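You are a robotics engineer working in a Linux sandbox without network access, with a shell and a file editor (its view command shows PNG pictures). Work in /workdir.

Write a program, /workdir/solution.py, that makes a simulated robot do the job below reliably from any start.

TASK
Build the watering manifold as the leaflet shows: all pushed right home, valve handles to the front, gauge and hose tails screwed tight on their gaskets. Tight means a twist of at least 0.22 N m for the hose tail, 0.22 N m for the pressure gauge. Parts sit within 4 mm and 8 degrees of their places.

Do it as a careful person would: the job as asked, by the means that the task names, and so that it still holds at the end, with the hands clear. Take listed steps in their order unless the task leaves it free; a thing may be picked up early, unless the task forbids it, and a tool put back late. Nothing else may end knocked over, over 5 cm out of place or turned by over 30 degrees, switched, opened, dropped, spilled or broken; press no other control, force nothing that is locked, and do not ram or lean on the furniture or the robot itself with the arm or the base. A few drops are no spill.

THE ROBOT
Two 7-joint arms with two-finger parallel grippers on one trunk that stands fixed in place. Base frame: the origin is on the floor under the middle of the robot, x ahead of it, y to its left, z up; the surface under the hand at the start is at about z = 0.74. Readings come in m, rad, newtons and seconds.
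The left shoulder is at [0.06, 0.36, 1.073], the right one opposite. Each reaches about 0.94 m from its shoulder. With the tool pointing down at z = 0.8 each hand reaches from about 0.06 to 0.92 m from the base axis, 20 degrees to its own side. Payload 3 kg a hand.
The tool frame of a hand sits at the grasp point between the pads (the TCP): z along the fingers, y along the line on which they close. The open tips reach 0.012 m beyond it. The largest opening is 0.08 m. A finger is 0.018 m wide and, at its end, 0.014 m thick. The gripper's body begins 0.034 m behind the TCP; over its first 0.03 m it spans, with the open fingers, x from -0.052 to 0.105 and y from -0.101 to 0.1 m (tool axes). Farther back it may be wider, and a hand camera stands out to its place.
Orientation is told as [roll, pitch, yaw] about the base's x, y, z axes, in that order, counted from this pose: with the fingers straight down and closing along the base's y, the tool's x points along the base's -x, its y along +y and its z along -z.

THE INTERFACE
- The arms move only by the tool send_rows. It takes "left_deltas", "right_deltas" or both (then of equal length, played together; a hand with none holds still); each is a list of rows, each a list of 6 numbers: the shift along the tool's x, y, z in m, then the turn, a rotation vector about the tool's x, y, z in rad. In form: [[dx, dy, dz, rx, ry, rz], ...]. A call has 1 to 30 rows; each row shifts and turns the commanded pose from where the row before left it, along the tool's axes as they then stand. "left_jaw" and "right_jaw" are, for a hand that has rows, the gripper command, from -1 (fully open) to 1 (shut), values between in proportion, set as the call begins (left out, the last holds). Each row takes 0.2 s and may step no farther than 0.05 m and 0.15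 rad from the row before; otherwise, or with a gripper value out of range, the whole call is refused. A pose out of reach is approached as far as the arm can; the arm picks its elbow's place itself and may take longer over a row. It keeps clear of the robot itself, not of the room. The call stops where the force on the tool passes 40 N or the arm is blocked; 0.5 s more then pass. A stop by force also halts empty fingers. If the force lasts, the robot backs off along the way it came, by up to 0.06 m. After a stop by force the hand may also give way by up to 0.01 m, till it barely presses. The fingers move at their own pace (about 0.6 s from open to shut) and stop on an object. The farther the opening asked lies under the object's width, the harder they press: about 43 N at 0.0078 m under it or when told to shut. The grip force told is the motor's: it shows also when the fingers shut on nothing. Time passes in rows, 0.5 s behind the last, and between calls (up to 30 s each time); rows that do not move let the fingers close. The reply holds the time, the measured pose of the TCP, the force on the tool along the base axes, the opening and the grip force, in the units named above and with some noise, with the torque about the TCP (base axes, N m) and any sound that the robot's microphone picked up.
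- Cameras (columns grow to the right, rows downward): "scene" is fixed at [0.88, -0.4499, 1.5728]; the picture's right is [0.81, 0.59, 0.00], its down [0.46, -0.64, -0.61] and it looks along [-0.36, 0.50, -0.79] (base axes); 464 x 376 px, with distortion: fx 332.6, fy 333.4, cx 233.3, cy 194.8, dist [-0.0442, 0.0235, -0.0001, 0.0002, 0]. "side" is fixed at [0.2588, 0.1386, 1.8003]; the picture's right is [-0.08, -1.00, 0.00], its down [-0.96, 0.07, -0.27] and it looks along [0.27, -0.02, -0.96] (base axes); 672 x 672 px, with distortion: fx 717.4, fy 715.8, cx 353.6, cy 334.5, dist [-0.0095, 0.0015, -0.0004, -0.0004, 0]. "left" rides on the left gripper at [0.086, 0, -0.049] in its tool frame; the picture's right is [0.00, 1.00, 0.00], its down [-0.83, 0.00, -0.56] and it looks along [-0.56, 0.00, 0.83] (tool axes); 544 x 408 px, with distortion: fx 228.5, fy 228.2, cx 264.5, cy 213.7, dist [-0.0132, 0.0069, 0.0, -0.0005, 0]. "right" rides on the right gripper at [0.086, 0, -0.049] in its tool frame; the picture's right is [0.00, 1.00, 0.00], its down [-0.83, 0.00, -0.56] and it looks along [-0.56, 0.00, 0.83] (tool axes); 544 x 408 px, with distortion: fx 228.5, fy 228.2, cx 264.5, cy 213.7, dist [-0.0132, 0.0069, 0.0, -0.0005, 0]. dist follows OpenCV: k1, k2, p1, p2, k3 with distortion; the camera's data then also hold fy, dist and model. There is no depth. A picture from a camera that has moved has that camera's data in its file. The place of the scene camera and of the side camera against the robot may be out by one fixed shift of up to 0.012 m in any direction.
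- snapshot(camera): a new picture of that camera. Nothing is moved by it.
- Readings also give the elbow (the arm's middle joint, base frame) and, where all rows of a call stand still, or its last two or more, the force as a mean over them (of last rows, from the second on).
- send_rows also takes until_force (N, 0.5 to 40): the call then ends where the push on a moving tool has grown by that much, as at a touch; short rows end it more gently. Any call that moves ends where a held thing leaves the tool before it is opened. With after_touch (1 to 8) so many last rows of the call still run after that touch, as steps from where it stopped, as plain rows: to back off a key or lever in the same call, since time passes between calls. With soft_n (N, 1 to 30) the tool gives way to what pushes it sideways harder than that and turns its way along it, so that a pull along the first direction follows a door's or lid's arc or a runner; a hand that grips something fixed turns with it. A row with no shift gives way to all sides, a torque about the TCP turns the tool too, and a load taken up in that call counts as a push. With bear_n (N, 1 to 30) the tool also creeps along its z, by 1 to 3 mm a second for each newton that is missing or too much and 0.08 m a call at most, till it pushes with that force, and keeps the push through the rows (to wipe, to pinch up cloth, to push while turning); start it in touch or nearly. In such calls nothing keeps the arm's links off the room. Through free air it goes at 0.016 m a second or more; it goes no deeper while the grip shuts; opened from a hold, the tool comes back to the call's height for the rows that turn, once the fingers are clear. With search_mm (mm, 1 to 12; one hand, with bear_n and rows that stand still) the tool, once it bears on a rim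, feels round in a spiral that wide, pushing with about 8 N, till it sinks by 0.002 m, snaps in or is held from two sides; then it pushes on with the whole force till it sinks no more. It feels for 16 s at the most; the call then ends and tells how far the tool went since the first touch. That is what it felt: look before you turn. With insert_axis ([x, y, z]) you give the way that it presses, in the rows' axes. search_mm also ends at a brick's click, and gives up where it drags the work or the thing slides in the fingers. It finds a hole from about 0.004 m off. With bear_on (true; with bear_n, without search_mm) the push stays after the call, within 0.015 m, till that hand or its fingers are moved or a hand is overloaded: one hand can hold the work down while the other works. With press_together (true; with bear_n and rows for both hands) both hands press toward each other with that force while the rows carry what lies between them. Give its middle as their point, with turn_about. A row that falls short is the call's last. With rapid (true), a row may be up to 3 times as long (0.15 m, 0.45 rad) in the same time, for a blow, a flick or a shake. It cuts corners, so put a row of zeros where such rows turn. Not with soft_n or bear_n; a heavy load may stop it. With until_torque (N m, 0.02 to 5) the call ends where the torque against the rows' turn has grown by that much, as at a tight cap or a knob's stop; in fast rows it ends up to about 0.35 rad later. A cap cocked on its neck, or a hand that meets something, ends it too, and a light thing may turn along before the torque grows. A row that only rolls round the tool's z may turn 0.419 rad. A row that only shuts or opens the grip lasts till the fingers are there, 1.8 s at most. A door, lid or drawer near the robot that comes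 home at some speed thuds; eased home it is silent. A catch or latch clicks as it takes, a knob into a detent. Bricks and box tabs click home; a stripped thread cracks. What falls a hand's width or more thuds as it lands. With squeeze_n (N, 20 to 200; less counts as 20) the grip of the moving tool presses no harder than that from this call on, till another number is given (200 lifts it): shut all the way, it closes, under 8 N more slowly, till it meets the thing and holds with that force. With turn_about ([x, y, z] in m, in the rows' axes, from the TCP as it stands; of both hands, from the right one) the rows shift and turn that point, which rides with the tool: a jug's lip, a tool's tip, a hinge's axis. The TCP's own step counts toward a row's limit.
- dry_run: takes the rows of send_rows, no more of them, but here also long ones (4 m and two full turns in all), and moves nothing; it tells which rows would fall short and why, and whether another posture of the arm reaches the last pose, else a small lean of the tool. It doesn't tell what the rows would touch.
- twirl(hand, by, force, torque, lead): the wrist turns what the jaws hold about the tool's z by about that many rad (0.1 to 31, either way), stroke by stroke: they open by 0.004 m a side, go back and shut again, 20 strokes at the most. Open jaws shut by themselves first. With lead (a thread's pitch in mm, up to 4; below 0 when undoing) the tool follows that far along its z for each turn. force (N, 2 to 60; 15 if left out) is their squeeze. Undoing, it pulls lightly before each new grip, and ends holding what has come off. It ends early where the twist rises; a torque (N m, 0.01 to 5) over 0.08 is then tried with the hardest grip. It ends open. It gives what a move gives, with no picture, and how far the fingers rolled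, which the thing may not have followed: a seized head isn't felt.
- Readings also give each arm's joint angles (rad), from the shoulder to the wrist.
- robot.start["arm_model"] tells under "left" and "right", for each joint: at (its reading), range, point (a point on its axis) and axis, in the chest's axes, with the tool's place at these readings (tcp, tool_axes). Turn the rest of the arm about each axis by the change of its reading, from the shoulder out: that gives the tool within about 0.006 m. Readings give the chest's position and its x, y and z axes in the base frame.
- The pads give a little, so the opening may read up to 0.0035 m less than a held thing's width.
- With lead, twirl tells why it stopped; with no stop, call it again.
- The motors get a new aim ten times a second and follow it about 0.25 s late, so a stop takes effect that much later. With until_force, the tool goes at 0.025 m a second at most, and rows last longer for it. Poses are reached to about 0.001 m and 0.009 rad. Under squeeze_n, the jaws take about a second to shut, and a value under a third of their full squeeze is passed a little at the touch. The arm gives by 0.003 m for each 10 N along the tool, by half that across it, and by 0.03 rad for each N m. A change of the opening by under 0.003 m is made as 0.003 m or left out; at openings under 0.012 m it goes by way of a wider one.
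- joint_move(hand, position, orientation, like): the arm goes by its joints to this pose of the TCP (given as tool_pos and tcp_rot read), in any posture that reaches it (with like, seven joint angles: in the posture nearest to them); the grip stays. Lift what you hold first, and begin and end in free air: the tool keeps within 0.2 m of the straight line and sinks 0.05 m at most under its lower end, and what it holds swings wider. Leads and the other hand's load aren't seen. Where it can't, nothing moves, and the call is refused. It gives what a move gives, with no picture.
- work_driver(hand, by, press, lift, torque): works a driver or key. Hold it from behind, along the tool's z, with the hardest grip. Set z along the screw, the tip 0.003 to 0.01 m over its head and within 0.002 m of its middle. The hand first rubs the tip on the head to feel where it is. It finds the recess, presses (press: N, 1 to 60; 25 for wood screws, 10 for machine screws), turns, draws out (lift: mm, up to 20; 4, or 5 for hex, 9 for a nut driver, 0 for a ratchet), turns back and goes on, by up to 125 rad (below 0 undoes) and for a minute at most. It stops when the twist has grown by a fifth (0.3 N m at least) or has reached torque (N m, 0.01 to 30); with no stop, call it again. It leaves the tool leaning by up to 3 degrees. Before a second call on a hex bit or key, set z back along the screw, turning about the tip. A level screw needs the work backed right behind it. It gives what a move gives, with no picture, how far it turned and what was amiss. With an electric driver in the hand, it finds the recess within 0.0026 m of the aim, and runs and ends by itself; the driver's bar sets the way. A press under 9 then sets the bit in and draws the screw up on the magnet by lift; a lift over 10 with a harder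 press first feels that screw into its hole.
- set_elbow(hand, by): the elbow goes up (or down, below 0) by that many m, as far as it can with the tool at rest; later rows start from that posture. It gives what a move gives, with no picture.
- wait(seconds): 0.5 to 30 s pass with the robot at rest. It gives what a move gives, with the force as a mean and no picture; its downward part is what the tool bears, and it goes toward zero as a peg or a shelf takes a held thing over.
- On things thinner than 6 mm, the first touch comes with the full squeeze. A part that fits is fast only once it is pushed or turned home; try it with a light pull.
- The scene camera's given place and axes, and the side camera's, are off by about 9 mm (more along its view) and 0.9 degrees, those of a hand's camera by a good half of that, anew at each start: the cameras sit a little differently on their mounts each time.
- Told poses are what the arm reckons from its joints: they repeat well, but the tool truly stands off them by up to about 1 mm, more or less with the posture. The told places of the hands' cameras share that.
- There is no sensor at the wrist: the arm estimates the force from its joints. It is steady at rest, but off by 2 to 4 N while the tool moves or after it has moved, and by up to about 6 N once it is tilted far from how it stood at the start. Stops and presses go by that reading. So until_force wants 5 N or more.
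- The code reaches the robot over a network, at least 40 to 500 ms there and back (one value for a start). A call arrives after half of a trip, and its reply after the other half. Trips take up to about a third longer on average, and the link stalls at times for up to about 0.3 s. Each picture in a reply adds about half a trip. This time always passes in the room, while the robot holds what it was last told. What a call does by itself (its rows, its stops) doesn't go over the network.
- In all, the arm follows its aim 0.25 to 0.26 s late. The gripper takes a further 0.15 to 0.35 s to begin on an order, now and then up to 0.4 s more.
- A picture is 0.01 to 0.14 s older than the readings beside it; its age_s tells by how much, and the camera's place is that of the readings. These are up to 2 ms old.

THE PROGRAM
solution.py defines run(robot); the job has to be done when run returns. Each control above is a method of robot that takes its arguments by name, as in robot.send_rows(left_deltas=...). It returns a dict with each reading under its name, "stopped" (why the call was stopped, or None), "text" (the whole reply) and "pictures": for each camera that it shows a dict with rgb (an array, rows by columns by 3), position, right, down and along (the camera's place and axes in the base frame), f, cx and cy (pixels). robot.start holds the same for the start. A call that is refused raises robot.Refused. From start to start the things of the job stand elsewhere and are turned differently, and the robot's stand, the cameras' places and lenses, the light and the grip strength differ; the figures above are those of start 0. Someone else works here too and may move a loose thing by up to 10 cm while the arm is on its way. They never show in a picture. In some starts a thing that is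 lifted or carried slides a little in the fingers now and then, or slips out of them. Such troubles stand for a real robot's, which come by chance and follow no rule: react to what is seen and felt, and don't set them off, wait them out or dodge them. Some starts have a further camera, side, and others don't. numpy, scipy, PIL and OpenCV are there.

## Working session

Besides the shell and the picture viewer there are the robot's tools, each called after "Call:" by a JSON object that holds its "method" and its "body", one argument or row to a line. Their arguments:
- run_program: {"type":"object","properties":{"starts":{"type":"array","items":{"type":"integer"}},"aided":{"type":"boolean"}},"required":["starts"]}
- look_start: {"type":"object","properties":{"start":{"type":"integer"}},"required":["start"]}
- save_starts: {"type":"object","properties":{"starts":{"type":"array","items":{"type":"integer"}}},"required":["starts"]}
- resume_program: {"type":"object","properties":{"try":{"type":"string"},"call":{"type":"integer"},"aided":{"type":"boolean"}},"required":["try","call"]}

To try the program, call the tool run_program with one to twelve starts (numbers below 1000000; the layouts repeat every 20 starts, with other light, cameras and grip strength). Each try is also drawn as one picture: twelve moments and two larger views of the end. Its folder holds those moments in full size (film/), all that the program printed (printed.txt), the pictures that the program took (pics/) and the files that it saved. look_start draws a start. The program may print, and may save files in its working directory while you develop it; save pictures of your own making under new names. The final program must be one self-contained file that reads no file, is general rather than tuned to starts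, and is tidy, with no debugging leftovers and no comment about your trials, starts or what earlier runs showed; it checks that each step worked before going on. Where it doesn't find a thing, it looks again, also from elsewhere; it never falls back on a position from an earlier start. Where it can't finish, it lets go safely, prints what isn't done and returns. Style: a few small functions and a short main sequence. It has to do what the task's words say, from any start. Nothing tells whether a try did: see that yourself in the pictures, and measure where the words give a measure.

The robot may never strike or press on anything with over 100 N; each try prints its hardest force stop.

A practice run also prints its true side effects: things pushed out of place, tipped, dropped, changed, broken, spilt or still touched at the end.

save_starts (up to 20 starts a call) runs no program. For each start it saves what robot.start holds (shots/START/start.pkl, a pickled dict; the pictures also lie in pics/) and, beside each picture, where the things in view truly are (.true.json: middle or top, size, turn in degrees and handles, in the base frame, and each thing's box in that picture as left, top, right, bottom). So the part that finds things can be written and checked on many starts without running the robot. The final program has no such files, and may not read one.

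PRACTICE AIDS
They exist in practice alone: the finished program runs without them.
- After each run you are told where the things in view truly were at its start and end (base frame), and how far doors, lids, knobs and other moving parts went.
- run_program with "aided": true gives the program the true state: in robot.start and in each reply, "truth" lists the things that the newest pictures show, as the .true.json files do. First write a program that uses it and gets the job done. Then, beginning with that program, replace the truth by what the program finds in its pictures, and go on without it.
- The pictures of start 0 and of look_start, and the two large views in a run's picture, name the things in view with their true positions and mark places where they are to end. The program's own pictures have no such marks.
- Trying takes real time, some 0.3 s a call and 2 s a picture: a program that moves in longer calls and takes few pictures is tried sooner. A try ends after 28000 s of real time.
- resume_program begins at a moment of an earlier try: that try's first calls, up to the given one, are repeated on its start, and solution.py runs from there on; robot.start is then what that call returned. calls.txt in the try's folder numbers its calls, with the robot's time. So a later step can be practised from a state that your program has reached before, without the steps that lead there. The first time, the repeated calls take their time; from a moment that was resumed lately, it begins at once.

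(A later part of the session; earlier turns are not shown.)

```bash
cd /workdir && cat src/g_plan.py src/h_look.py
```

```text
# ---------------------------------------------------------------- planning

@dataclass
class Kind:
    """How a part is handled."""
    height: float  # where it is gripped, over its foot
    width: float  # its width there
    depth: float  # how far it goes onto its stem
    slide: float  # how far it may slide in the fingers and still be held


KINDS = {'end': Kind(0.022, 0.032, 0.022, 0), 'riser': Kind(0.058, 0.026, 0.0275, 0.02),
         'valve': Kind(0.05, 0.04, 0.024, 0.02), 'fallen valve': Kind(0.078, 0.026, 0, 0),
         'gasket': Kind(0.005, 0.034, 0.014, 0), 'fallen gasket': Kind(0.0135, 0.034, 0.014, 0),
         'adaptor': Kind(0.028, 0.036, 0.024, 0.02), 'tail': Kind(0.018, 0.034, 0.0105, 0.01),
         'gauge': Kind(0.046, 0.05, 0.0105, 0.01)}
PITCHES = deg([0, -15, 15, -27, 27, 42, 55])
SPINS = [frame(yaw=yaw) for yaw in deg(np.arange(0, 360, 15))]
PLAY = 0.016  # by this much the jaws are wider than a part when they come and go
TOUCH = 0.0022  # a smaller gap counts as touching
SHIFT_COST = 5


def kind(thing):
    """A fallen valve has its handle in the way and is taken by its spigot; a gasket off its peg, by the very tips."""
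    name = thing.name.split()[-1]
    fallen = {'valve': thing.pose.tilt > 1, 'gasket': thing.pose.pos[2] < TABLE + 0.019}.get(name)
    return KINDS['fallen ' + name if fallen else name]


@dataclass
class Plan:
    """An arm takes a thing by a grip (the tool in the thing's frame) and brings it to a goal, against a way."""
    cost: float
    arm: Arm
    thing: Thing
    grip: Pose
    opening: float
    goal: Pose
    way: np.ndarray
    seeming: np.ndarray = None  # how far off the thing seemed in the hand's camera just after it was gripped

    def seat(self, out=0.0):
        """The pose of the tool when the thing is that far from its goal."""
        return (self.goal @ self.grip).moved(self.way * out)

    def gap(self):
        """How far the held thing still is from its goal."""
        return (self.arm.pose.pos - self.seat().pos) @ self.way

    def poses(self):
        return way_in(self.thing.pose @ self.grip, UP) + way_in(self.seat(), self.way)


def way_in(pose, way):
    """The poses on the way to a pose, the last first: from above, and then against that way."""
    return [pose.moved(way * out + UP * up) for out, up in ((0, 0), (0.02, 0), (0.045, 0), (0.045, 0.04), (0.045, 0.08))]


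def lowest(pose, boxes):
    return (pose @ corners(boxes))[:, 2].min() - TABLE


def clearance(poses, boxes, *clouds):
    """For each pose of the tool and each cloud of points: how far the tool's boxes stay from it, up to 2 cm."""
    points, owners = np.vstack(clouds), np.repeat(np.arange(len(clouds)), [len(cloud) for cloud in clouds])
    low, high = boxes[:, 0].min(0) - 0.02, boxes[:, 1].max(0) + 0.02
    gaps = np.full((len(poses), len(clouds)), 0.02)
    for pose, row in zip(poses, gaps):
        local = pose.inverse() @ points
        near = np.flatnonzero((local[:, 0] > low[0]) & (local[:, 0] < high[0]))
        near = near[((local[near] > low) & (local[near] < high)).all(1)]
        beyond = np.maximum(boxes[:, None, 0] - local[near], local[near] - boxes[:, None, 1])
        np.minimum.at(row, owners[near], beyond.max(-1).min(0))
    return gaps


def crowding(gaps):
    """The cost of such gaps: the first is that to what is fixed, the others are to parts that could be shifted."""
    if gaps[0] < TOUCH:
        return np.inf
    return SHIFT_COST * np.sum(gaps < TOUCH) + 3 * max(1 - gaps[gaps >= TOUCH].min() / 0.012, 0) ** 2


def costs(arm, poses, way, boxes, clouds):
    """How awkward each pose is for the arm, when it comes in against that way; infinite where it can't."""
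    keys = np.round([np.r_[pose.pos * 10, pose.rot.ravel()] for pose in poses], 2) + 0.0
    _, first, back = np.unique(keys, axis=0, return_index=True, return_inverse=True)
    poses, cost = [poses[k] for k in first], np.full(len(first), np.inf)
    angles, slack = arm.linkage.solve(poses)
    slack = np.minimum(slack, arm.linkage.solve([pose.moved(way * 0.04 + UP * 0.06) for pose in poses])[1])
    elbow_room = cKDTree(np.vstack(clouds)).query(arm.linkage.forward(angles)[2][:, 5])[0]
    clouds = [cloud[np.linalg.norm(cloud - poses[0].pos, axis=1) < 0.36] for cloud in clouds]
    for k in np.flatnonzero((slack > 0.04) & (elbow_room > 0.075)):
        if lowest(poses[k], boxes) > 0.001:
            lean = np.pi - poses[k].tilt
            cost[k] = (crowding(clearance(way_in(poses[k], way), boxes, *clouds).min(0)) + lean * (0.6 + 0.4 * lean)
                       + 0.1 * abs(angles[k, 6]) + 2 * max(1 - slack[k] / 0.4, 0) ** 2)
    return cost[back.ravel()]


def grips(thing, pitches, anyhow):
    """The ways to take a thing, across its axis or else anyhow: poses of the tool in the thing's frame."""
    points, axis = [thing.pose @ (UP * kind(thing).height)], thing.pose.axis
    if anyhow:
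        points, yaws = [thing.middle + axis * shift for shift in (0, -0.008, 0.008)], deg(np.arange(0, 360, 15))
    elif 'valve' in thing.name and axis[2] > 0.9:
        yaws = thing.pose.yaw + deg([-30, -15, 0, 15, 30, 150, 165, 180, 195, 210])
    elif abs(axis[2]) < 0.99:
        yaws = np.arctan2(axis[1], axis[0]) + deg([0, 180])
    else:
        yaws = thing.pose.yaw + deg(np.arange(0, 360, 30 if thing.name == 'gasket' else 15))
    levels = [0.002 - lowest(hand([0, 0, 0], 0, pitch), hand_boxes(OPEN)) for pitch in pitches]
    return [thing.pose.inverse() @ hand(point, yaw, pitch).raised(level)
            for point in points for yaw in yaws for pitch, level in zip(pitches, levels)]


def best_plan(bench, arms, things, goals, way, pitches=PITCHES, limit=np.inf, anyhow=False):
    """The least awkward way to bring one of the things to one of the goals, or None if it costs more than limit."""
    best = None
    for choice in (pitches[:1], pitches[1:]):
        for arm, thing in itertools.product(arms, things) if len(choice) else ():
            options, opening = grips(thing, choice, anyhow), OPEN if anyhow else kind(thing).width + PLAY
            boxes, others = hand_boxes(opening), [part for part in bench.loose() if part is not thing]
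            skins = [part.skin for part in others]
            taking = costs(arm, [thing.pose @ grip for grip in options], UP, boxes, [bench.points(others), *skins])
            usable = [k for k in np.argsort(taking)[:10 if anyhow else None] if taking[k] < limit]
            if usable:
                placing = costs(arm, [goal @ options[k] for k in usable for goal in goals], way, boxes,
                                [bench.points(bench.loose()), *skins])
                total = taking[usable, None] + placing.reshape(len(usable), -1)
                k, goal = np.unravel_index(total.argmin(), total.shape)
                if total.min() < limit:
                    limit = total.min()
                    best = Plan(limit, arm, thing, options[usable[k]], opening, goals[goal], way)
        if limit < 1.3:
            break
    return best


def blockers(bench, poses, opening, but=None):
    """The loose parts that the hand would touch at those poses."""
    return [part for part in bench.loose()
            if part is not but and clearance(poses, hand_boxes(opening), part.skin).min() < TOUCH]


def free_spots(bench, thing, busy):
    """A few spots with room around them, off the busy poses of a hand, by preference in reach of both arms."""
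    spots = bench.spots[:, :2]
    room = cKDTree(np.vstack([bench.points()] + [pose @ corners(hand_boxes(OPEN)) for pose in busy])[:, :2]).query(spots)[0]
    reach = np.array([np.linalg.norm(spots - arm.linkage.points[0, :2], axis=1) for arm in bench.arms])
    merit = np.minimum(room, 0.1) - 0.4 * np.maximum(reach.max(0) - 0.74, 0) - 0.4 * np.maximum(0.36 - reach.min(0), 0)
    merit = np.where(room > 0.05, merit - 0.02 * np.linalg.norm(spots - thing.middle[:2], axis=1), -np.inf)
    for _ in range(4):
        best = spots[merit.argmax()]
        if np.isfinite(merit.max()):
            yield np.r_[best, 0]
        merit[np.linalg.norm(spots - best, axis=1) < 0.1] = -np.inf


def plan_aside(bench, thing, busy, anyhow):
    """A plan for putting a thing on a free spot, or None. Held across its axis, it is turned as upright as can be."""
    centred = thing.pose.moved(-thing.middle)
    hinge = unit(np.cross(centred.axis + X * 1e-6, UP))
    swings = [0] if anyhow else [centred.tilt] + [swing for swing in deg([87, 76, 0]) if swing < centred.tilt - 0.01]
    for swing, spot in itertools.product(swings, list(free_spots(bench, thing, busy))):
        turned = grounded(thing.shape, Pose(spot * 0, turn(hinge * swing)) @ centred)
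        goals = [(spin @ turned).moved(spot + UP * 0.001) for spin in SPINS]
        plan = best_plan(bench, bench.arms, [thing], goals, UP, limit=SHIFT_COST, anyhow=anyhow)
        if plan:
            return plan
    return None


def holding_width(stem):
    return 0.036 if 'valve' in stem.name else 0.046


def hold_path(bench, arm, stem, nut):
    """The way on which an arm, camera down, comes to hold a valve by its handle or the adaptor by its foot.

    It stays under the other hand, which twirls the nut. Returns the cost and the poses; these are None if there is no way.
    """
    front, boxes = bench.fixtures[0].pose.yaw, hand_boxes(holding_width(stem))
    if 'valve' in stem.name:
        point, yaws = frame(*stem.pose.pos, front) @ (-0.0355, 0, 0.0175), (0, 10, -10)
    else:
        point, yaws = stem.pose @ (0, 0, 0.006), (15, 25, 35, 45, 60, 75, 90)
    tool = nut.pose @ hand(UP * kind(nut).height)
    twirling = [tool @ (np.hypot(*np.abs(box[:, :2]).max(0)) * part * spin.rot[0] + UP * box[1, 2])
                for box in hand_boxes(kind(nut).width + 0.008) for part in (0.6, 0.8, 1) for spin in SPINS]
    clouds = [np.vstack([bench.points(bench.loose()), nut.skin, twirling])] + [part.skin for part in bench.loose()]
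    options = []
    for yaw, pitch in itertools.product(yaws, (-62, -66, -70, -74, -77)):
        hold = hand(point, front + deg(yaw), deg(pitch))
        path = [hold.moved(-hold.axis * (0.008 + out)) for out in (0.11, 0.07, 0.035, 0.015, 0)]
        options.append((crowding(clearance(path, boxes, *clouds).min(0)) + abs(yaw) / 200, path))
    for rank, (cost, path) in enumerate(sorted(options, key=lambda option: option[0])):
        path = [hand(path[0].pos + [-0.02, 0.15 * arm.side, 0.08], front, deg(-30))] + path
        if np.isfinite(cost) and arm.reaches(path):
            return cost + (rank > 0), path
    return np.inf, None
# ---------------------------------------------------------------- getting about and looking

# Where the left hand looks from (x, y, yaw, pitch); the right one mirrors it.
OUTLOOKS = ((0.4, 0.42, 0, 0.35), (0.62, 0.4, 0, 0.55), (0.7, 0.26, -1.3, 0.55), (0.62, 0.1, 0, 0.55), (0.4, 0.14, 0, 0.35))
CAMERA_AT, CAMERA_ALONG = np.array([0.086, 0, -0.049]), np.array([-0.56, 0, 0.83])
NEAR, FAR = (4, 3, 2, 1.5), (16, 12, 8, 5, 3, 2, 1.5)  # how far, in pixels, edges are sought in each round of a fit


def cross(bench, arm, goal, opening=None):
    """Takes the hand up, across and down to goal, no higher than it takes to stay clear of everything."""
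    path, posture = arm.route(goal)
    reach = 0.06 if arm.load else 0.012
    boxes = np.vstack([hand_boxes(OPEN), [[(-reach, -0.06, -0.034), (reach, 0.06, reach)]]])
    points = bench.points(without=[arm.load.thing] if arm.load else [])
    for level in np.arange(0.84, 1.1, 0.02):
        raised = [pose.raised(level) for pose in path]
        if min(lowest(pose, boxes) for pose in raised) > 0.085 and clearance(raised, boxes, points).min() > 0.015:
            break
    if level > arm.aim.pos[2]:
        arm.move(raised[0])
    arm.swing(raised, posture, opening)
    if level > goal.pos[2]:
        arm.move(goal)


def park(bench, arm):
    goal = hand([0.33, 0.56 * arm.side, 1.08])
    if np.linalg.norm(arm.aim.pos - goal.pos) > 0.02:
        cross(bench, arm, goal)


def travel(bench, arm, goal, opening=None):
    park(bench, bench.other(arm))
    cross(bench, arm, goal, opening)


def look_from(bench, arm, choices):
    """For each list of poses, a view from the first one that is in easy reach and clear."""
    views = []
    for poses in choices:
        good = (arm.linkage.solve(poses)[1] > 0.15) & (clearance(poses, hand_boxes(OPEN), bench.points())[:, 0] > 0.015)
        if good.any():
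            travel(bench, arm, poses[good.argmax()], OPEN)
            views.append(arm.look())
    return views


def aimed(point, yaw, pitch, distance):
    """The pose of the tool in which its camera looks at a point."""
    tool = hand([0, 0, 0], yaw, pitch)
    return tool.moved(point - tool @ (CAMERA_AT + distance * CAMERA_ALONG))


def learn_camera(bench, arm):
    """Looks at the manifold and the strip from several sides to learn how the camera sits. Returns the views."""
    middle, views = bench.fixtures[1].pose.pos + [0.04, 0, 0.02], []
    for further in (0, 0.03, 0.06):
        views += look_from(bench, arm, [
            [aimed(middle + Y * aside * arm.side, yaw * less * arm.side, pitch, 0.21 + further)
             for aside in (0, 0.05, 0.1, 0.15) for less in (1, 0.8)]
            for yaw, pitch in ((1, 0), (0, 0), (0, 0.6), (-1.3, 0.15), (-2.6, 0.3))])
        if calibrate(arm, views, bench.fixtures) > 0.55:
            return views
        arm.camera.mount = np.zeros(6)
        bench.find_fixtures(Evidence(views))
    raise Trouble(f'the {arm.name} camera does not show the manifold as it should be')


def survey(bench):
    """Looks over the whole table, each time from somewhat other places, and takes stock."""
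    views, shift = [], (0, 0.4, -0.4)[bench.surveys % 3]
    bench.surveys += 1
    for arm in bench.arms:
        own = look_from(bench, arm, [[hand([x, y * arm.side, 1.04], (yaw + more) * arm.side, pitch) for more in (shift, 0)]
                                     for x, y, yaw, pitch in OUTLOOKS])
        arm.camera.learn_green(own)
        views += own
    evidence = Evidence(views)
    if bench.calibrated:
        bench.find_fixtures(evidence, known=bench.fixtures[:1])
        refine(bench.fixtures[1], views, FAR)
    else:
        bench.find_fixtures(evidence)
        bench.map_table(evidence)
        for arm in reversed(bench.arms):
            views += learn_camera(bench, arm)
        evidence, bench.calibrated = Evidence(views), True
    bench.find_parts(evidence, views)
    bench.map_table(evidence)


def check_unmoved(bench, view):
    """Makes sure that the view shows no bare table where a loose part is thought to be."""
    for part in bench.loose():
        points = part.pose @ part.shape.inside
        points = points[view.shows(points) & (np.linalg.norm(points - view.pose.pos, axis=1) < 0.3)]
        if len(points) > 40 and view.sample(view.paints(), view.project(points))[:, HUES['table']].mean() > 0.5:
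            raise Trouble(f'the {part.name} is not where it was')


def locate(thing, view):
    """Lays a loose part on its edges in the view, seeking further off if they are not where they were expected."""
    expected = thing.pose
    for reaches in (NEAR, FAR):
        if refine(thing, [view], reaches) > 0.35:
            return
        thing.pose = expected
    raise Trouble(f'the {thing.name} is not seen where it should be')


def sighting(name, home, views):
    """Such a part as the views show it on its stem, however far on and however turned; None if it is not there."""
    yaws = deg(np.arange(0, 360, 20)) if 'valve' in name else [0]
    seated = Thing(name, home, mounted=True)
    outs = np.arange(0, kind(seated).depth + 0.002, 0.004)
    guesses = [replace(seated, pose=home @ frame(z=out, yaw=yaw)) for out in outs for yaw in yaws]
    guesses = sorted(guesses, key=lambda guess: -likeness(guess, views))[:4] + [seated]
    spread = np.r_[0.001 + 0.002 * np.abs(home.axis), 0.03, 0.03, 0.15]
    ratings = [(refine(guess, views, NEAR, spread), likeness(guess, views)) for guess in guesses]
    best = np.argmax(np.sum(ratings, axis=1))
    return guesses[best] if min(ratings[best]) > 0.3 else None


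def look_at_stem(bench, name, home, stem):
    """Looks from two sides whether such a part has stayed on its stem. Returns it, or None."""
    arm = bench.arms[int(home.pos[1] < 0)]
    bench.parts.append(Thing(name, home, mounted=True))
    views = look_from(bench, arm, [[aimed(home.pos + UP * 0.02, yaw * less, 0.15, distance)
                                    for distance in (0.2, 0.23, 0.27) for less in (1, 0.6)] for yaw in (-0.7, 0.7)])
    return sighting(name, home, views)


def misplacement(stem, home, view):
    """How far sideways from home the view shows the mouth of the stem."""
    seen, mouth = replace(stem), home @ (UP * 0.01)
    lean = 0.03 * stem.fitted
    if refine(seen, [view], NEAR, (0.0015, 0.0015, 0.0005, lean, lean, 5 * lean)) < 0.35:
        return np.zeros(3)
    shift = seen.pose @ (stem.pose.inverse() @ mouth) - mouth
    return shift - home.axis * (shift @ home.axis)


def slid(grip, values):
    """The grip after the thing has shifted along the tool's axes and tipped between the pads."""
    return grip @ frame(*values[:3], pitch=values[3]).inverse()


def in_hand(view, plan, values, spread):
    """Fits the held thing to a view. Returns how it has slid, and the share of its contours that was met."""
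    return fit_edges([view], [plan.thing.shape], lambda values: [view.tool @ slid(plan.grip, values).inverse()],
                     values, np.array(spread))


def check_grip(view, plan):
    """Corrects the grip if the view shows that the thing has slid since it was taken."""
    down = -UP @ (plan.thing.pose @ plan.grip).rot
    _, kept = in_hand(view, plan, plan.seeming, (0.0003, 0.0003, 0.0003, 0.005))
    fits = [in_hand(view, plan, plan.seeming + np.r_[down * slide, pitch], (0.0003, 0.0003, 0.001, 0.03))
            for slide in np.arange(0, kind(plan.thing).slide, 0.003) for pitch in np.arange(-3, 4) * 0.08]
    values, met = max(fits, key=lambda fit: fit[1])
    if met > kept + 0.15:
        plan.grip = slid(plan.grip, values - plan.seeming)
```

```bash
cd /workdir && cat src/i_work.py src/j_main.py; cat dev/hook.py dev/drop.py dev/ev.sh dev/build.sh dev/resume.sh
```

```text
# ---------------------------------------------------------------- handling the parts

def take(bench, plan, close):
    """Goes to a part, looks at it from close by, closes on it and lifts it, unless it is on its stem already."""
    arm, thing = plan.arm, plan.thing
    travel(bench, arm, (thing.pose @ plan.grip).moved(UP * 0.06), plan.opening)
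    view = arm.look()
    check_unmoved(bench, view)
    locate(thing, view)
    arm.move((thing.pose @ plan.grip).moved(UP * 0.045))
    arm.move(thing.pose @ plan.grip, 0.005, until_force=10)
    if thing.name == 'gasket':
        reach_round(plan)
    close(plan)
    arm.load = plan
    if not thing.mounted:
        arm.move(arm.aim.moved(UP * 0.02), 0.005)


def grasp(plan):
    """Grips a rigid part, and notes how it looks in the hand."""
    arm, thing = plan.arm, plan.thing
    for _ in range(3):
        width = arm.jaws(0)
        if arm.read('grip_force') > 10:
            break
    if not (width > 0.012 if plan.opening == OPEN else -0.005 < width - kind(thing).width < 0.004):
        raise Trouble(f'the fingers did not close on the {thing.name}')
    plan.grip = thing.pose.inverse() @ arm.pose
    plan.seeming, _ = in_hand(arm.look(), plan, np.zeros(4), (0.002, 0.002, 0.002, 0.02))


def reach_round(plan):
    """Centres the fingers on a gasket, with their tips well past it, or else just off what it lies on."""
    arm, ring = plan.arm, plan.thing
    pose = ring.pose @ plan.grip
    arm.settle(pose)
    sink = pose.pos[2] - ring.pose.pos[2] - KINDS['gasket'].height
    if sink > 0.002:
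        arm.try_move(pose.moved(-UP * sink), 0.002, until_force=6)
        plan.grip = ring.pose.inverse() @ pose.moved(UP * (arm.pose.pos[2] + 0.0004 - pose.pos[2]))
        arm.settle(ring.pose @ plan.grip)


def squeeze(plan):
    """Grips a gasket that need not stay round."""
    plan.arm.jaws(0.03)


def pinch(plan):
    """Lifts a gasket, held so lightly that it stays round. The jaws close unevenly, so that takes some tries."""
    arm, pose, asked = plan.arm, plan.thing.pose @ plan.grip, 0.0343
    for _ in range(70):
        arm.move(pose, opening=0.04)
        width, force = arm.jaws(asked), arm.read('grip_force')
        if 0.4 < force < 2 and 0.55 < steady_grip(arm) < 1.6:
            arm.try_move(pose.moved(UP * 0.008), 0.0015)
            if steady_grip(arm) > 0.45 and arm.read('width') > width - 0.00028:
                return
            arm.try_move(pose, 0.002)
        asked += 0.0002 if force > 1.6 else -0.00006
    raise Trouble('the gasket could not be held lightly')


def steady_grip(arm):
    forces = []
    for _ in range(3):
        arm.call('wait', seconds=0.5)
        forces.append(arm.read('grip_force'))
    return np.mean(forces)


def let_go(arm):
    """Opens the fingers and lifts them off the part."""
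    arm.jaws(min(arm.read('width') + PLAY, OPEN))
    arm.load = None
    arm.move(arm.aim.moved(UP * 0.05), 0.01)


def put_down(bench, plan):
    """Sets the held part on the table."""
    travel(bench, plan.arm, plan.seat(0.03))
    plan.arm.try_move(plan.seat(), 0.005, until_force=8)
    let_go(plan.arm)
    plan.thing.pose = frame(*plan.goal.pos[:2], TABLE, plan.goal.yaw) if 0.01 < plan.goal.tilt < 0.7 else plan.goal


def shift_aside(bench, things, busy=()):
    """Moves the first of those things that can be moved to a free spot, if need be anyhow, or else a neighbour."""
    def distance(part):
        return min(np.linalg.norm(part.middle - thing.middle) for thing in things)

    movable = [part for part in sorted(bench.loose(), key=distance) if not part.mounted and kind(part) != KINDS['gasket']]
    choices = [(thing, False) for thing in things if thing in movable]
    choices += [(thing, True) for thing, _ in choices if thing.pose.tilt > 1 and thing.name != 'gasket']
    choices += [(part, False) for part in movable if part not in things and distance(part) < 0.12]
    for thing, anyhow in choices:
        plan = plan_aside(bench, thing, busy, anyhow)
        if plan:
            take(bench, plan, squeeze if thing.name == 'gasket' else grasp)
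            put_down(bench, plan)
            return survey(bench) if anyhow else None
    raise Trouble(f'the {things[0].name} cannot be shifted')


def arrange(bench, name, home, arms, pitches=PITCHES):
    """A plan for bringing such a part home. What prevents that is moved first: a neighbour, or the part itself."""
    mounted = [thing for thing in bench.loose(name) if thing.mounted]
    goals = [home] if mounted or 'valve' in name else [home @ spin for spin in SPINS]
    for _ in range(7):
        things = mounted or bench.loose(name)
        if not things:
            raise Trouble(f'no {name} is in sight')
        standing = [thing for thing in things if thing.pose.tilt < home.tilt + 0.3]
        plan = best_plan(bench, arms, standing, goals, home.axis, pitches)
        in_the_way = blockers(bench, plan.poses(), plan.opening, but=plan.thing) if plan else []
        if plan and not in_the_way:
            return plan
        shift_aside(bench, in_the_way + things, plan.poses() if plan else ())
    raise Trouble(f'there is no way to bring the {name} to its place')


def present(bench, plan, stem):
    """Holds the part just before the stem that takes it."""
    arm, depth = plan.arm, kind(plan.thing).depth
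    travel(bench, arm, plan.seat(depth + 0.025))
    view = arm.look()
    if kind(plan.thing).slide:
        check_grip(view, plan)
    plan.goal = plan.goal.moved(misplacement(stem, plan.goal, view))
    arm.settle(plan.seat(depth + 0.003))


def feel_in(plan, slack, force):
    """Slides the part on; if it is stopped more than slack from its seat, it feels round for the opening."""
    arm = plan.arm
    arm.try_move(plan.seat(0.002), 0.004, until_force=7)
    if plan.gap() > slack:
        arm.follow([arm.aim] * 2, bear_n=force, search_mm=5, insert_axis=(-plan.way @ arm.aim.rot).tolist())


def confirm(bench, plan):
    """Looks whether the part sits in its place, and if so counts it as fitted."""
    seen = sighting(plan.thing.name, plan.goal, [plan.arm.look()])
    if not seen or not in_place(seen, plan.goal):
        raise Trouble(f'the {plan.thing.name} is not seen in its place')
    plan.thing.pose, plan.thing.mounted, plan.thing.fitted = plan.goal, True, True


def in_place(thing, home):
    turned = abs(wrap(thing.pose.yaw - home.yaw)) if 'valve' in thing.name else 0
    return np.linalg.norm(thing.pose.pos - home.pos) < 0.004 and turned < deg(5)


def push_on(bench, name, home, stem):
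    """Fits a part that is pushed home."""
    plan = arrange(bench, name, home, bench.arms)
    take(bench, plan, grasp)
    for _ in range(2):
        if plan.thing.mounted:
            plan.arm.move(plan.seat(plan.gap()))
        else:
            present(bench, plan, stem)
            feel_in(plan, 0.008, 20)
        plan.arm.try_move(plan.seat(-0.02), 0.002, until_force=25)
        if plan.gap() < 0.01:
            let_go(plan.arm)
            return confirm(bench, plan)
        plan.arm.move(plan.seat(kind(plan.thing).depth + 0.01), 0.005)
    raise Trouble(f'the {name} does not go home')


def lay_gasket(bench, name, home, stem):
    """Puts a gasket over the spigot and strokes it down."""
    ring = next((ring for ring in bench.loose(name) if ring.mounted), None)
    if not ring:
        plan = arrange(bench, name, home, bench.arms, deg([0, -10, 10]))
        take(bench, plan, pinch)
        present(bench, plan, stem)
        plan.arm.move(plan.seat(max(0.011 - plan.grip.pos[2], 0.001)), 0.001)
        let_go(plan.arm)
        if not stroke_down(bench, plan.arm, plan.goal, stem):
            raise Trouble('the gasket is not on the spigot')
        ring = plan.thing
    ring.pose, ring.mounted, ring.fitted = home, True, True


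def feel_for_gasket(bench, name, home, stem):
    """Feels whether a gasket has stayed on the spigot, and strokes it down. Returns it, or None."""
    arm = bench.arms[int(home.pos[1] < 0)]
    travel(bench, arm, hand(home.pos + UP * 0.06))
    stayed = stroke_down(bench, arm, home.moved(misplacement(stem, home, arm.look())), stem)
    return Thing(name, home, mounted=True) if stayed else None


def stroke_down(bench, arm, home, stem):
    """Runs the fingertips down beside the spigot, from side after side, till they get as low as a flat gasket lets them.

    Tells whether there is a gasket: without one they get lower still.
    """
    top = home.pos + UP * 0.014
    poses = [hand(top, (arm.aim @ DOWN).yaw + yaw) for yaw in deg([45, -45, 90, -90, 0])]
    usable = np.isfinite(costs(arm, poses, UP, hand_boxes(0.045), [bench.points([stem])]))
    for pose in itertools.islice(itertools.cycle(itertools.compress(poses, usable)), 6):
        arm.move(pose.moved(UP * 0.025), opening=0.029)
        arm.settle(pose.moved(UP * 0.018))
        arm.try_move(pose.moved(-UP * 0.006), 0.002, until_force=6)
        gap = arm.pose.pos[2] - top[2]
        let_go(arm)
        if gap < 0.002:
            return gap > -0.0022
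    raise Trouble('the gasket does not lie flat')


def choose_twirlers(bench, stem, nut):
    """The arms that may twirl the nut because the other one can hold the stem well; parts in its way are moved.

    If the nut is on the stem from an earlier go, the arms take turns.
    """
    started = any(part.mounted for part in bench.loose(nut.name))
    for _ in range(4):
        for arm in bench.arms:
            park(bench, arm)
        ways = [hold_path(bench, arm, stem, nut) for arm in bench.arms]
        least, path = min(ways, key=lambda way: way[0])
        limit = SHIFT_COST if started else min(least + 0.8, SHIFT_COST)
        twirlers = [bench.other(arm) for arm, (cost, _) in zip(bench.arms, ways) if cost < limit]
        if twirlers:
            return [twirlers[bench.surveys % len(twirlers)]] if started else twirlers
        if path:
            shift_aside(bench, blockers(bench, path, holding_width(stem)), path)
    raise Trouble(f'no hand can hold the {stem.name}')


@contextmanager
def holding(bench, arm, stem, nut):
    """Holds the stem for the time being, and then goes back the way it came."""
    cost, path = hold_path(bench, arm, stem, nut)
    if cost >= SHIFT_COST:
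        raise Trouble(f'the {arm.name} hand cannot get at the {stem.name}')
    passed = []
    try:
        for pose, pace in zip(path, (0.04, 0.03, 0.02, 0.02, 0.01, 0.01)):
            arm.move(pose, pace, opening=holding_width(stem))
            passed.append(pose)
        if arm.jaws(0) < 0.006:
            raise Trouble(f'the fingers did not close on the {stem.name}')
        yield
    finally:
        arm.jaws(holding_width(stem))
        for pose in reversed(passed):
            arm.try_move(pose, 0.02)


def screw_on(bench, name, home, stem):
    """Fits a part with a nut: one hand twirls it tight while the other keeps the stem from turning along."""
    plan = arrange(bench, name, home, choose_twirlers(bench, stem, Thing(name, home)), PITCHES[:1])
    arm, stopped = plan.arm, ''
    take(bench, plan, grasp)
    if not plan.thing.mounted:
        present(bench, plan, stem)
    arm.load = None  # the thread takes the nut at the first touch, so it is never drawn back
    if plan.gap() > 0.008:
        feel_in(plan, 0.0095, 8)
    with holding(bench, bench.other(arm), stem, Thing(name, plan.goal)):
        for _ in range(6):
            stopped = stopped or arm.call('twirl', hand=arm.name, by=9.5, force=20, torque=0.3, lead=1.8)
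    tight = 'rose to the torque' in stopped and plan.gap() < 0.005
    let_go(arm)
    if not tight:
        raise Trouble(f'the {name} did not get tight')
    confirm(bench, plan)
# ---------------------------------------------------------------- the job

def free_hands(bench):
    """Puts what is still held back where it was taken, and lifts both hands."""
    for arm in bench.arms:
        plan = arm.load
        with suppress(Trouble):
            if plan and arm.read('width') > 0.02 and not plan.thing.mounted:
                if apart(arm.pose, plan.seat()) < 0.05:
                    arm.move(plan.seat(0.05), 0.005)
                put_down(bench, replace(plan, goal=plan.thing.pose, way=UP))
        with suppress(Trouble):
            let_go(arm)
            arm.move(arm.aim.raised(1.0))


def persist(bench, what, *steps):
    """Does the last of the steps. If it fails, frees the hands and does them all, a few times over."""
    for attempt in range(8):
        try:
            for step in steps if attempt else steps[-1:]:
                step()
            return
        except Trouble as trouble:
            print(f'{what}: {trouble}')
            free_hands(bench)
    raise Trouble(what)


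def fit(bench, name, place):
    """Fits one part. After a mishap it first finds out whether the part has stayed on its stem, and where all else is."""
    home = bench.fixtures[0].pose @ place
    stems = [part for part in bench.parts if part.fitted and part.name != 'gasket'
             and np.linalg.norm((part.pose.pos - home.pos)[:2]) < 0.02]
    stem = max(stems, key=lambda part: part.pose.pos[2], default=bench.fixtures[0])
    work = {'gasket': lay_gasket, 'hose tail': screw_on, 'gauge': screw_on}.get(name, push_on)

    def take_stock():
        stayed = (feel_for_gasket if name == 'gasket' else look_at_stem)(bench, name, home, stem)
        bench.parts = [part for part in bench.parts if part.fitted or not part.mounted] + ([stayed] if stayed else [])
        survey(bench)

    persist(bench, f'fitting the {name}', take_stock, lambda: work(bench, name, home, stem))


def run(robot):
    bench = Bench(robot)
    try:
        persist(bench, 'finding the parts', lambda: survey(bench))
        for name, place in LEAFLET:
            fit(bench, name, place)
    except Trouble as trouble:
        print(f'not done: {trouble}, and what comes after it')
    for arm in bench.arms:
        with suppress(Trouble):
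            park(bench, arm)
import pickle,sys,time,traceback
np.set_printoptions(precision=1,suppress=True,linewidth=220)
LOG=[]; G={'truth':None,'bench':None,'verbose':True}
OUT=open('full.txt','w')
def print(*a,_p=print):
    _p(*a,file=OUT,flush=True); t=' '.join(map(str,a))
    if t.startswith(('not done','CRASH')) or 'END real' in t or 'GIVEUP' in t: _p(t[:200])
def P(*a): print('%4.0f'%(G['bench'].arms[0].readings['t'] if G['bench'] else 0),'#%d'%G.get('calls',0),*a)
def caller(n=2): return sys._getframe(n).f_code.co_name
def rv(r): return np.degrees(Rotation.from_matrix(r).as_rotvec())
TN={'riser':'white riser','red valve':'red outlet valve','blue valve':'blue outlet valve','yellow valve':'yellow outlet valve','adaptor':'threaded adaptor','stop end':'grey stop end','hose tail':'hose tail','gasket':'black gasket','gauge':'pressure gauge'}
def true(name,near):
    T=[t for t in G['truth'] or [] if t['name']==TN.get(name)]
    if not T: return ''
    t=min(T,key=lambda t:np.linalg.norm(np.array(t['centre'])-near)); return 'true %s y%d t%d'%(t['centre'],t['yaw'],t['tilt'])
def short(t): return 'UNTIL' if 'changed by as much as was asked' in t else t.replace('; the commanded pose is now the measured one','')[:150]
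class Spy:
    def __init__(s,r): s.r=r; s.start=r.start; s.Refused=r.Refused
    def __getattr__(s,n):
        def f(**k):
            r=getattr(s.r,n)(**k); G['calls']=G.get('calls',0)+1
            if n=='snapshot': G['truth']=r.get('truth')
            elif n not in ('dry_run','wait') and (r.get('stopped') or n!='send_rows' or 'search_mm' in k or r.get('sound') or 'microphone' in r['text'] or 'heard' in r['text']):
                h=k.get('hand') or ('left' if 'left_deltas' in k else 'right')
                P('   ',n,h,np.array(r[h+'_tool_pos'])*1000,'F',r[h+'_wrist_force'],'w',r[h+'_width'],short(r.get('stopped') or ''),{a:b for a,b in r.items() if not a.startswith(('left_','right_','chest','text','truth','pictures','stopped','stops so','left joints','right joints')) and a!='t'} or '')
            return r
        return f
_look=Arm.look
def look(s):
    v=_look(s); ok,png=cv2.imencode('.png',v.picture['rgb'])
    v.index=len(LOG); LOG.append(dict(tag=caller(),cam=s.name,pic={k:x for k,x in v.picture.items() if k!='rgb'},png=png,pose=(v.tool.pos,v.tool.rot),opening=v.opening,mount=s.camera.mount,green=s.camera.green,truth=G['truth'],fits=[])); return v
Arm.look=look
_fit=fit_edges
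def fit_edges(*a,**k):
    r=_fit(*a,**k); G['met']=r[1]; G.setdefault('fits',[]).append(r); return r
_locate=locate
def locate(thing,view):
    p=thing.pose; who=caller()
    try: _locate(thing,view)
    finally:
        q=thing.pose; LOG[view.index]['fits'].append((thing.name,q.pos,q.rot))
        P('  v%d'%view.index,who,thing.name,'met %.2f'%G['met'],q.pos*1000,'d',(q.pos-p.pos)*1000,rv(q.rot@p.rot.T),true(thing.name,thing.middle))
_mis=misplacement
def misplacement(stem,home,view):
    r=_mis(stem,home,view); P('  v%d'%view.index,'misplacement',stem.name,'met %.2f'%G['met'],r*1000,true(stem.name,stem.middle)); return r
_cg=check_grip
def check_grip(view,plan):
    g=plan.grip; G['fits']=[]; thing=plan.thing
    try: _cg(view,plan)
    finally:
        q=view.tool@plan.grip.inverse(); p=view.tool@g.inverse(); LOG[view.index]['fits'].append((thing.name,q.pos,q.rot))
        T=[t for t in G['truth'] or [] if t['name']==TN[thing.name]]; c=p@CENTRE[thing.name.split()[-1]]; e=''
        if T:
            t=min(T,key=lambda t:np.linalg.norm(np.array(t['centre'])-c)); e='true-nominal(tool) %s t%d'%((np.array(t['centre'])-c)@view.tool.rot*1000,t['tilt'])
        P('  v%d'%view.index,'held',thing.name,*['%s %.2f'%((v-plan.seeming)*[1000,1000,1000,57],m) for v,m in (G['fits'][0],max(G['fits'],key=lambda f:f[1]))],'USED' if plan.grip is not g else '',e,'F%.1f'%plan.arm.read('grip_force'))
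CENTRE={'end':[0,0,0.0138],'riser':[0,0,0.035],'valve':[0.0105,0,0.038],'adaptor':[0,0,0.025],'gasket':[0,0,0],'tail':[0,0,0.0213],'gauge':[0,0,0.022]}
_si=sighting
def sighting(name,home,views):
    G['fits']=[]; r=_si(name,home,views); t=r or Thing(name,home); LOG[views[0].index]['fits'].append((name,t.pose.pos,t.pose.rot))
    P('  v%d'%views[0].index,caller(),name,'SEEN' if r else 'NOT SEEN','met %.2f like %.2f'%(max(m for v,m in G['fits']),likeness(t,views)),'d',(t.pose.pos-home.pos)*1000,rv(t.pose.rot@home.rot.T),true(name,t.middle)); return r
_lg=let_go
def let_go(arm):
    if arm.load: P('    let go gap %.1f'%(arm.load.gap()*1000),caller())
    _lg(arm)
_take=take
def take(bench,plan,close):
    a=plan.thing.pose@plan.grip; b=plan.goal@plan.grip
    P(G.pop('who',None) or caller(),plan.thing.name,plan.arm.name,close.__name__,'ANYHOW'*(plan.opening==OPEN),'tilt %d>%d'%(np.degrees(plan.thing.pose.tilt),np.degrees(plan.goal.tilt)),'cost %.1f'%plan.cost,'tilts %d %d'%(180-np.degrees(a.tilt),180-np.degrees(b.tilt)),'yaws %d %d'%(np.degrees((a@DOWN).yaw),np.degrees((b@DOWN).yaw)),plan.thing.pose.pos*1000,'->',plan.goal.pos*1000)
    _take(bench,plan,close); P('    held w %.4f f %.1f'%(plan.arm.read('width'),plan.arm.read('grip_force')))
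_cal=calibrate
def calibrate(arm,views,things):
    m=_cal(arm,views,things); P('cal',arm.name,len(views),'met %.2f'%m,arm.camera.mount*1000,things[0].pose.pos*1000); return m
_survey=survey
def survey(bench):
    G['bench']=bench; _survey(bench); P('survey',len(bench.parts),['%s %s t%d %s'%(p.name,p.middle*1000,np.degrees(p.pose.tilt),true(p.name,p.middle)) for p in bench.loose() if abs(np.degrees(p.pose.tilt)-112)>0.01 if p.pose.tilt>0.03 or abs(p.pose.pos[2]-(0.7607 if p.name=='gasket' else 0.74))>0.001],'v%d'%(len(LOG)-10))
_fit1=fit
def fit(bench,name,place):
    pickle.dump(state(bench),open('state%02d.pkl'%sum(p.fitted for p in bench.parts),'wb')); P('STEP',sum(p.fitted for p in bench.parts),name)
    _fit1(bench,name,place)
def state(b):
    return dict(calls=G['calls'],fix=[(t.name,t.pose.pos,t.pose.rot) for t in b.fixtures],parts=[(t.name,t.pose.pos,t.pose.rot,t.fitted) for t in b.parts],clutter=b.clutter,spots=b.spots,cams=[(a.camera.mount,a.camera.green) for a in b.arms],model=b.arms[0].readings['arm_model'])
def restore(robot,path):
    d=pickle.load(open(path,'rb')); robot.start.setdefault('arm_model',d['model']); b=Bench(robot); G['bench']=b; G['calls']=d['calls']
    b.fixtures=[Thing(n,Pose(p,r)) for n,p,r in d['fix']]; b.parts=[Thing(n,Pose(p,r),f,f) for n,p,r,f in d['parts']]; b.clutter,b.spots=d['clutter'],d['spots']; b.surveys=1; b.calibrated=True
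    for a,(m,g) in zip(b.arms,d['cams']): a.camera.mount,a.camera.green=m,g
    return b
main=run
def run(robot):
    t0=time.time()
    try: main(Spy(robot))
    except Exception as e: print('CRASH',repr(e)[:300],' < '.join('%s:%d'%(f.name,f.lineno) for f in traceback.extract_tb(e.__traceback__)[::-1]))
    finally: pickle.dump(LOG,open('log.pkl','wb')); P('END real %.0f'%(time.time()-t0))
DROP={'rng':None,'left':None,'done':set(),'n':0}
_follow=Arm.follow
def follow(s,poses,opening=None,**o):
    plan=s.load
    if plan and DROP['left'] is not None and DROP['plan'] is plan and not plan.thing.mounted:
        for k,p in enumerate(poses):
            prev=poses[k-1] if k else s.aim; phase=DROP['phase']; d=np.linalg.norm((p.pos-plan.seat().pos)[:2]); up=p.pos[2]-(plan.thing.pose@plan.grip).pos[2]
            hit=up>DROP['left'] if phase==0 else (up>0.05 and d<DROP['left']) if phase==1 else d<0.002 and up>0.03
            if hit:
                DROP['left']=None
                if k: _follow(s,poses[:k],opening,**o)
                _follow(s,poses[k:k+3],min(float(s.read('width'))+0.012,0.08)); s.jaws(0); s.readings['stopped']='TEST DROP'; P('SAY DROP',plan.thing.name,'phase',phase,s.pose.pos*1000); return False
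    return _follow(s,poses,opening,**o)
Arm.follow=follow
_take2=take
def take(bench,plan,close):
    if DROP['rng'] is None: DROP['rng']=np.random.default_rng(int(bench.fixtures[0].pose.pos[0]*1e6)%10000+SEED)
    step=sum(p.fitted for p in bench.parts); r=DROP['rng']; DROP['left']=None
    if caller()!='shift_aside' and step not in DROP['done']:
        DROP['done'].add(step)
        if r.random()<RATE(step):
            ph=r.choice(3,p=[0.45,0.35,0.2]); DROP.update(phase=ph,plan=plan,left=r.uniform(0.03,0.13) if ph==0 else r.uniform(0.1,0.9)*np.linalg.norm((plan.thing.pose.pos-plan.goal.pos)[:2]))
    G['who']=caller(); _take2(bench,plan,close)
_fit2=fit
def fit(bench,name,place):
    try: _fit2(bench,name,place)
    except Trouble as t:
        P('SAY GIVEUP',t); GAVE.append(place.pos[1])
        if name=='stop end':
            bench.parts=[p for p in bench.parts if p.name!=name]+[Thing(name,bench.fixtures[0].pose@place,True,True)]
GAVE=[]
def main(robot):
    bench=Bench(robot); G['bench']=bench; persist(bench,'finding the parts',lambda:survey(bench))
    for name,place in LEAFLET[:LAST]:
        if place.pos[1] not in GAVE: fit(bench,name,place)
    for arm in bench.arms: park(bench,arm)
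#!/bin/bash
# events of a run
grep -E "STEP|DROP|GIVEUP|^fitting|^finding|survey|shift_aside|40 N|USED|CRASH|NOT SEEN.*confirm|confirm.*NOT" /workdir/runs/$1/full.txt | awk '/STEP/{s=$0;next} {if(s){print s; s=""} print}' | sed -E 's/the (left|right) hand did not get there/\1/; s/; the commanded pose.*//; s/stopped in row [0-9]+ \((left|right) hand\): //; s/ +/ /g; s/yaws [-0-9]+ [-0-9]+//' | sed -E "s/(, )?'hose tail \[[^']*t11[12] [^']*'//g" | grep -v "TEST DROP" | cut -c1-${2:-210}
#!/bin/bash
# usage: build.sh [extra files]
cd /workdir; python - "$@" <<'P'
import glob,sys
open('solution.py','w').write('\n\n'.join(open(f).read() for f in sorted(glob.glob('src/*.py'))+sys.argv[1:]))
P
#!/bin/bash
# usage: resume.sh run_dir step [last]
cd /workdir; python - "$@" <<'P'
import sys,pickle
d,k=sys.argv[1],int(sys.argv[2]); last=int(sys.argv[3]) if len(sys.argv)>3 else 17
s=pickle.load(open(f'{d}/state{k:02d}.pkl','rb')); print('resume at call',s['calls'])
open('/tmp/res.py','w').write(f'''
def main(robot):
    bench=restore(robot,'/workdir/{d}/state{k:02d}.pkl')
    for name,place in LEAFLET[{k}:{last}]: fit(bench,name,place)
    pickle.dump(state(bench),open('state{last:02d}.pkl','wb'))
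''')
P
dev/build.sh dev/hook.py /tmp/res.py
```

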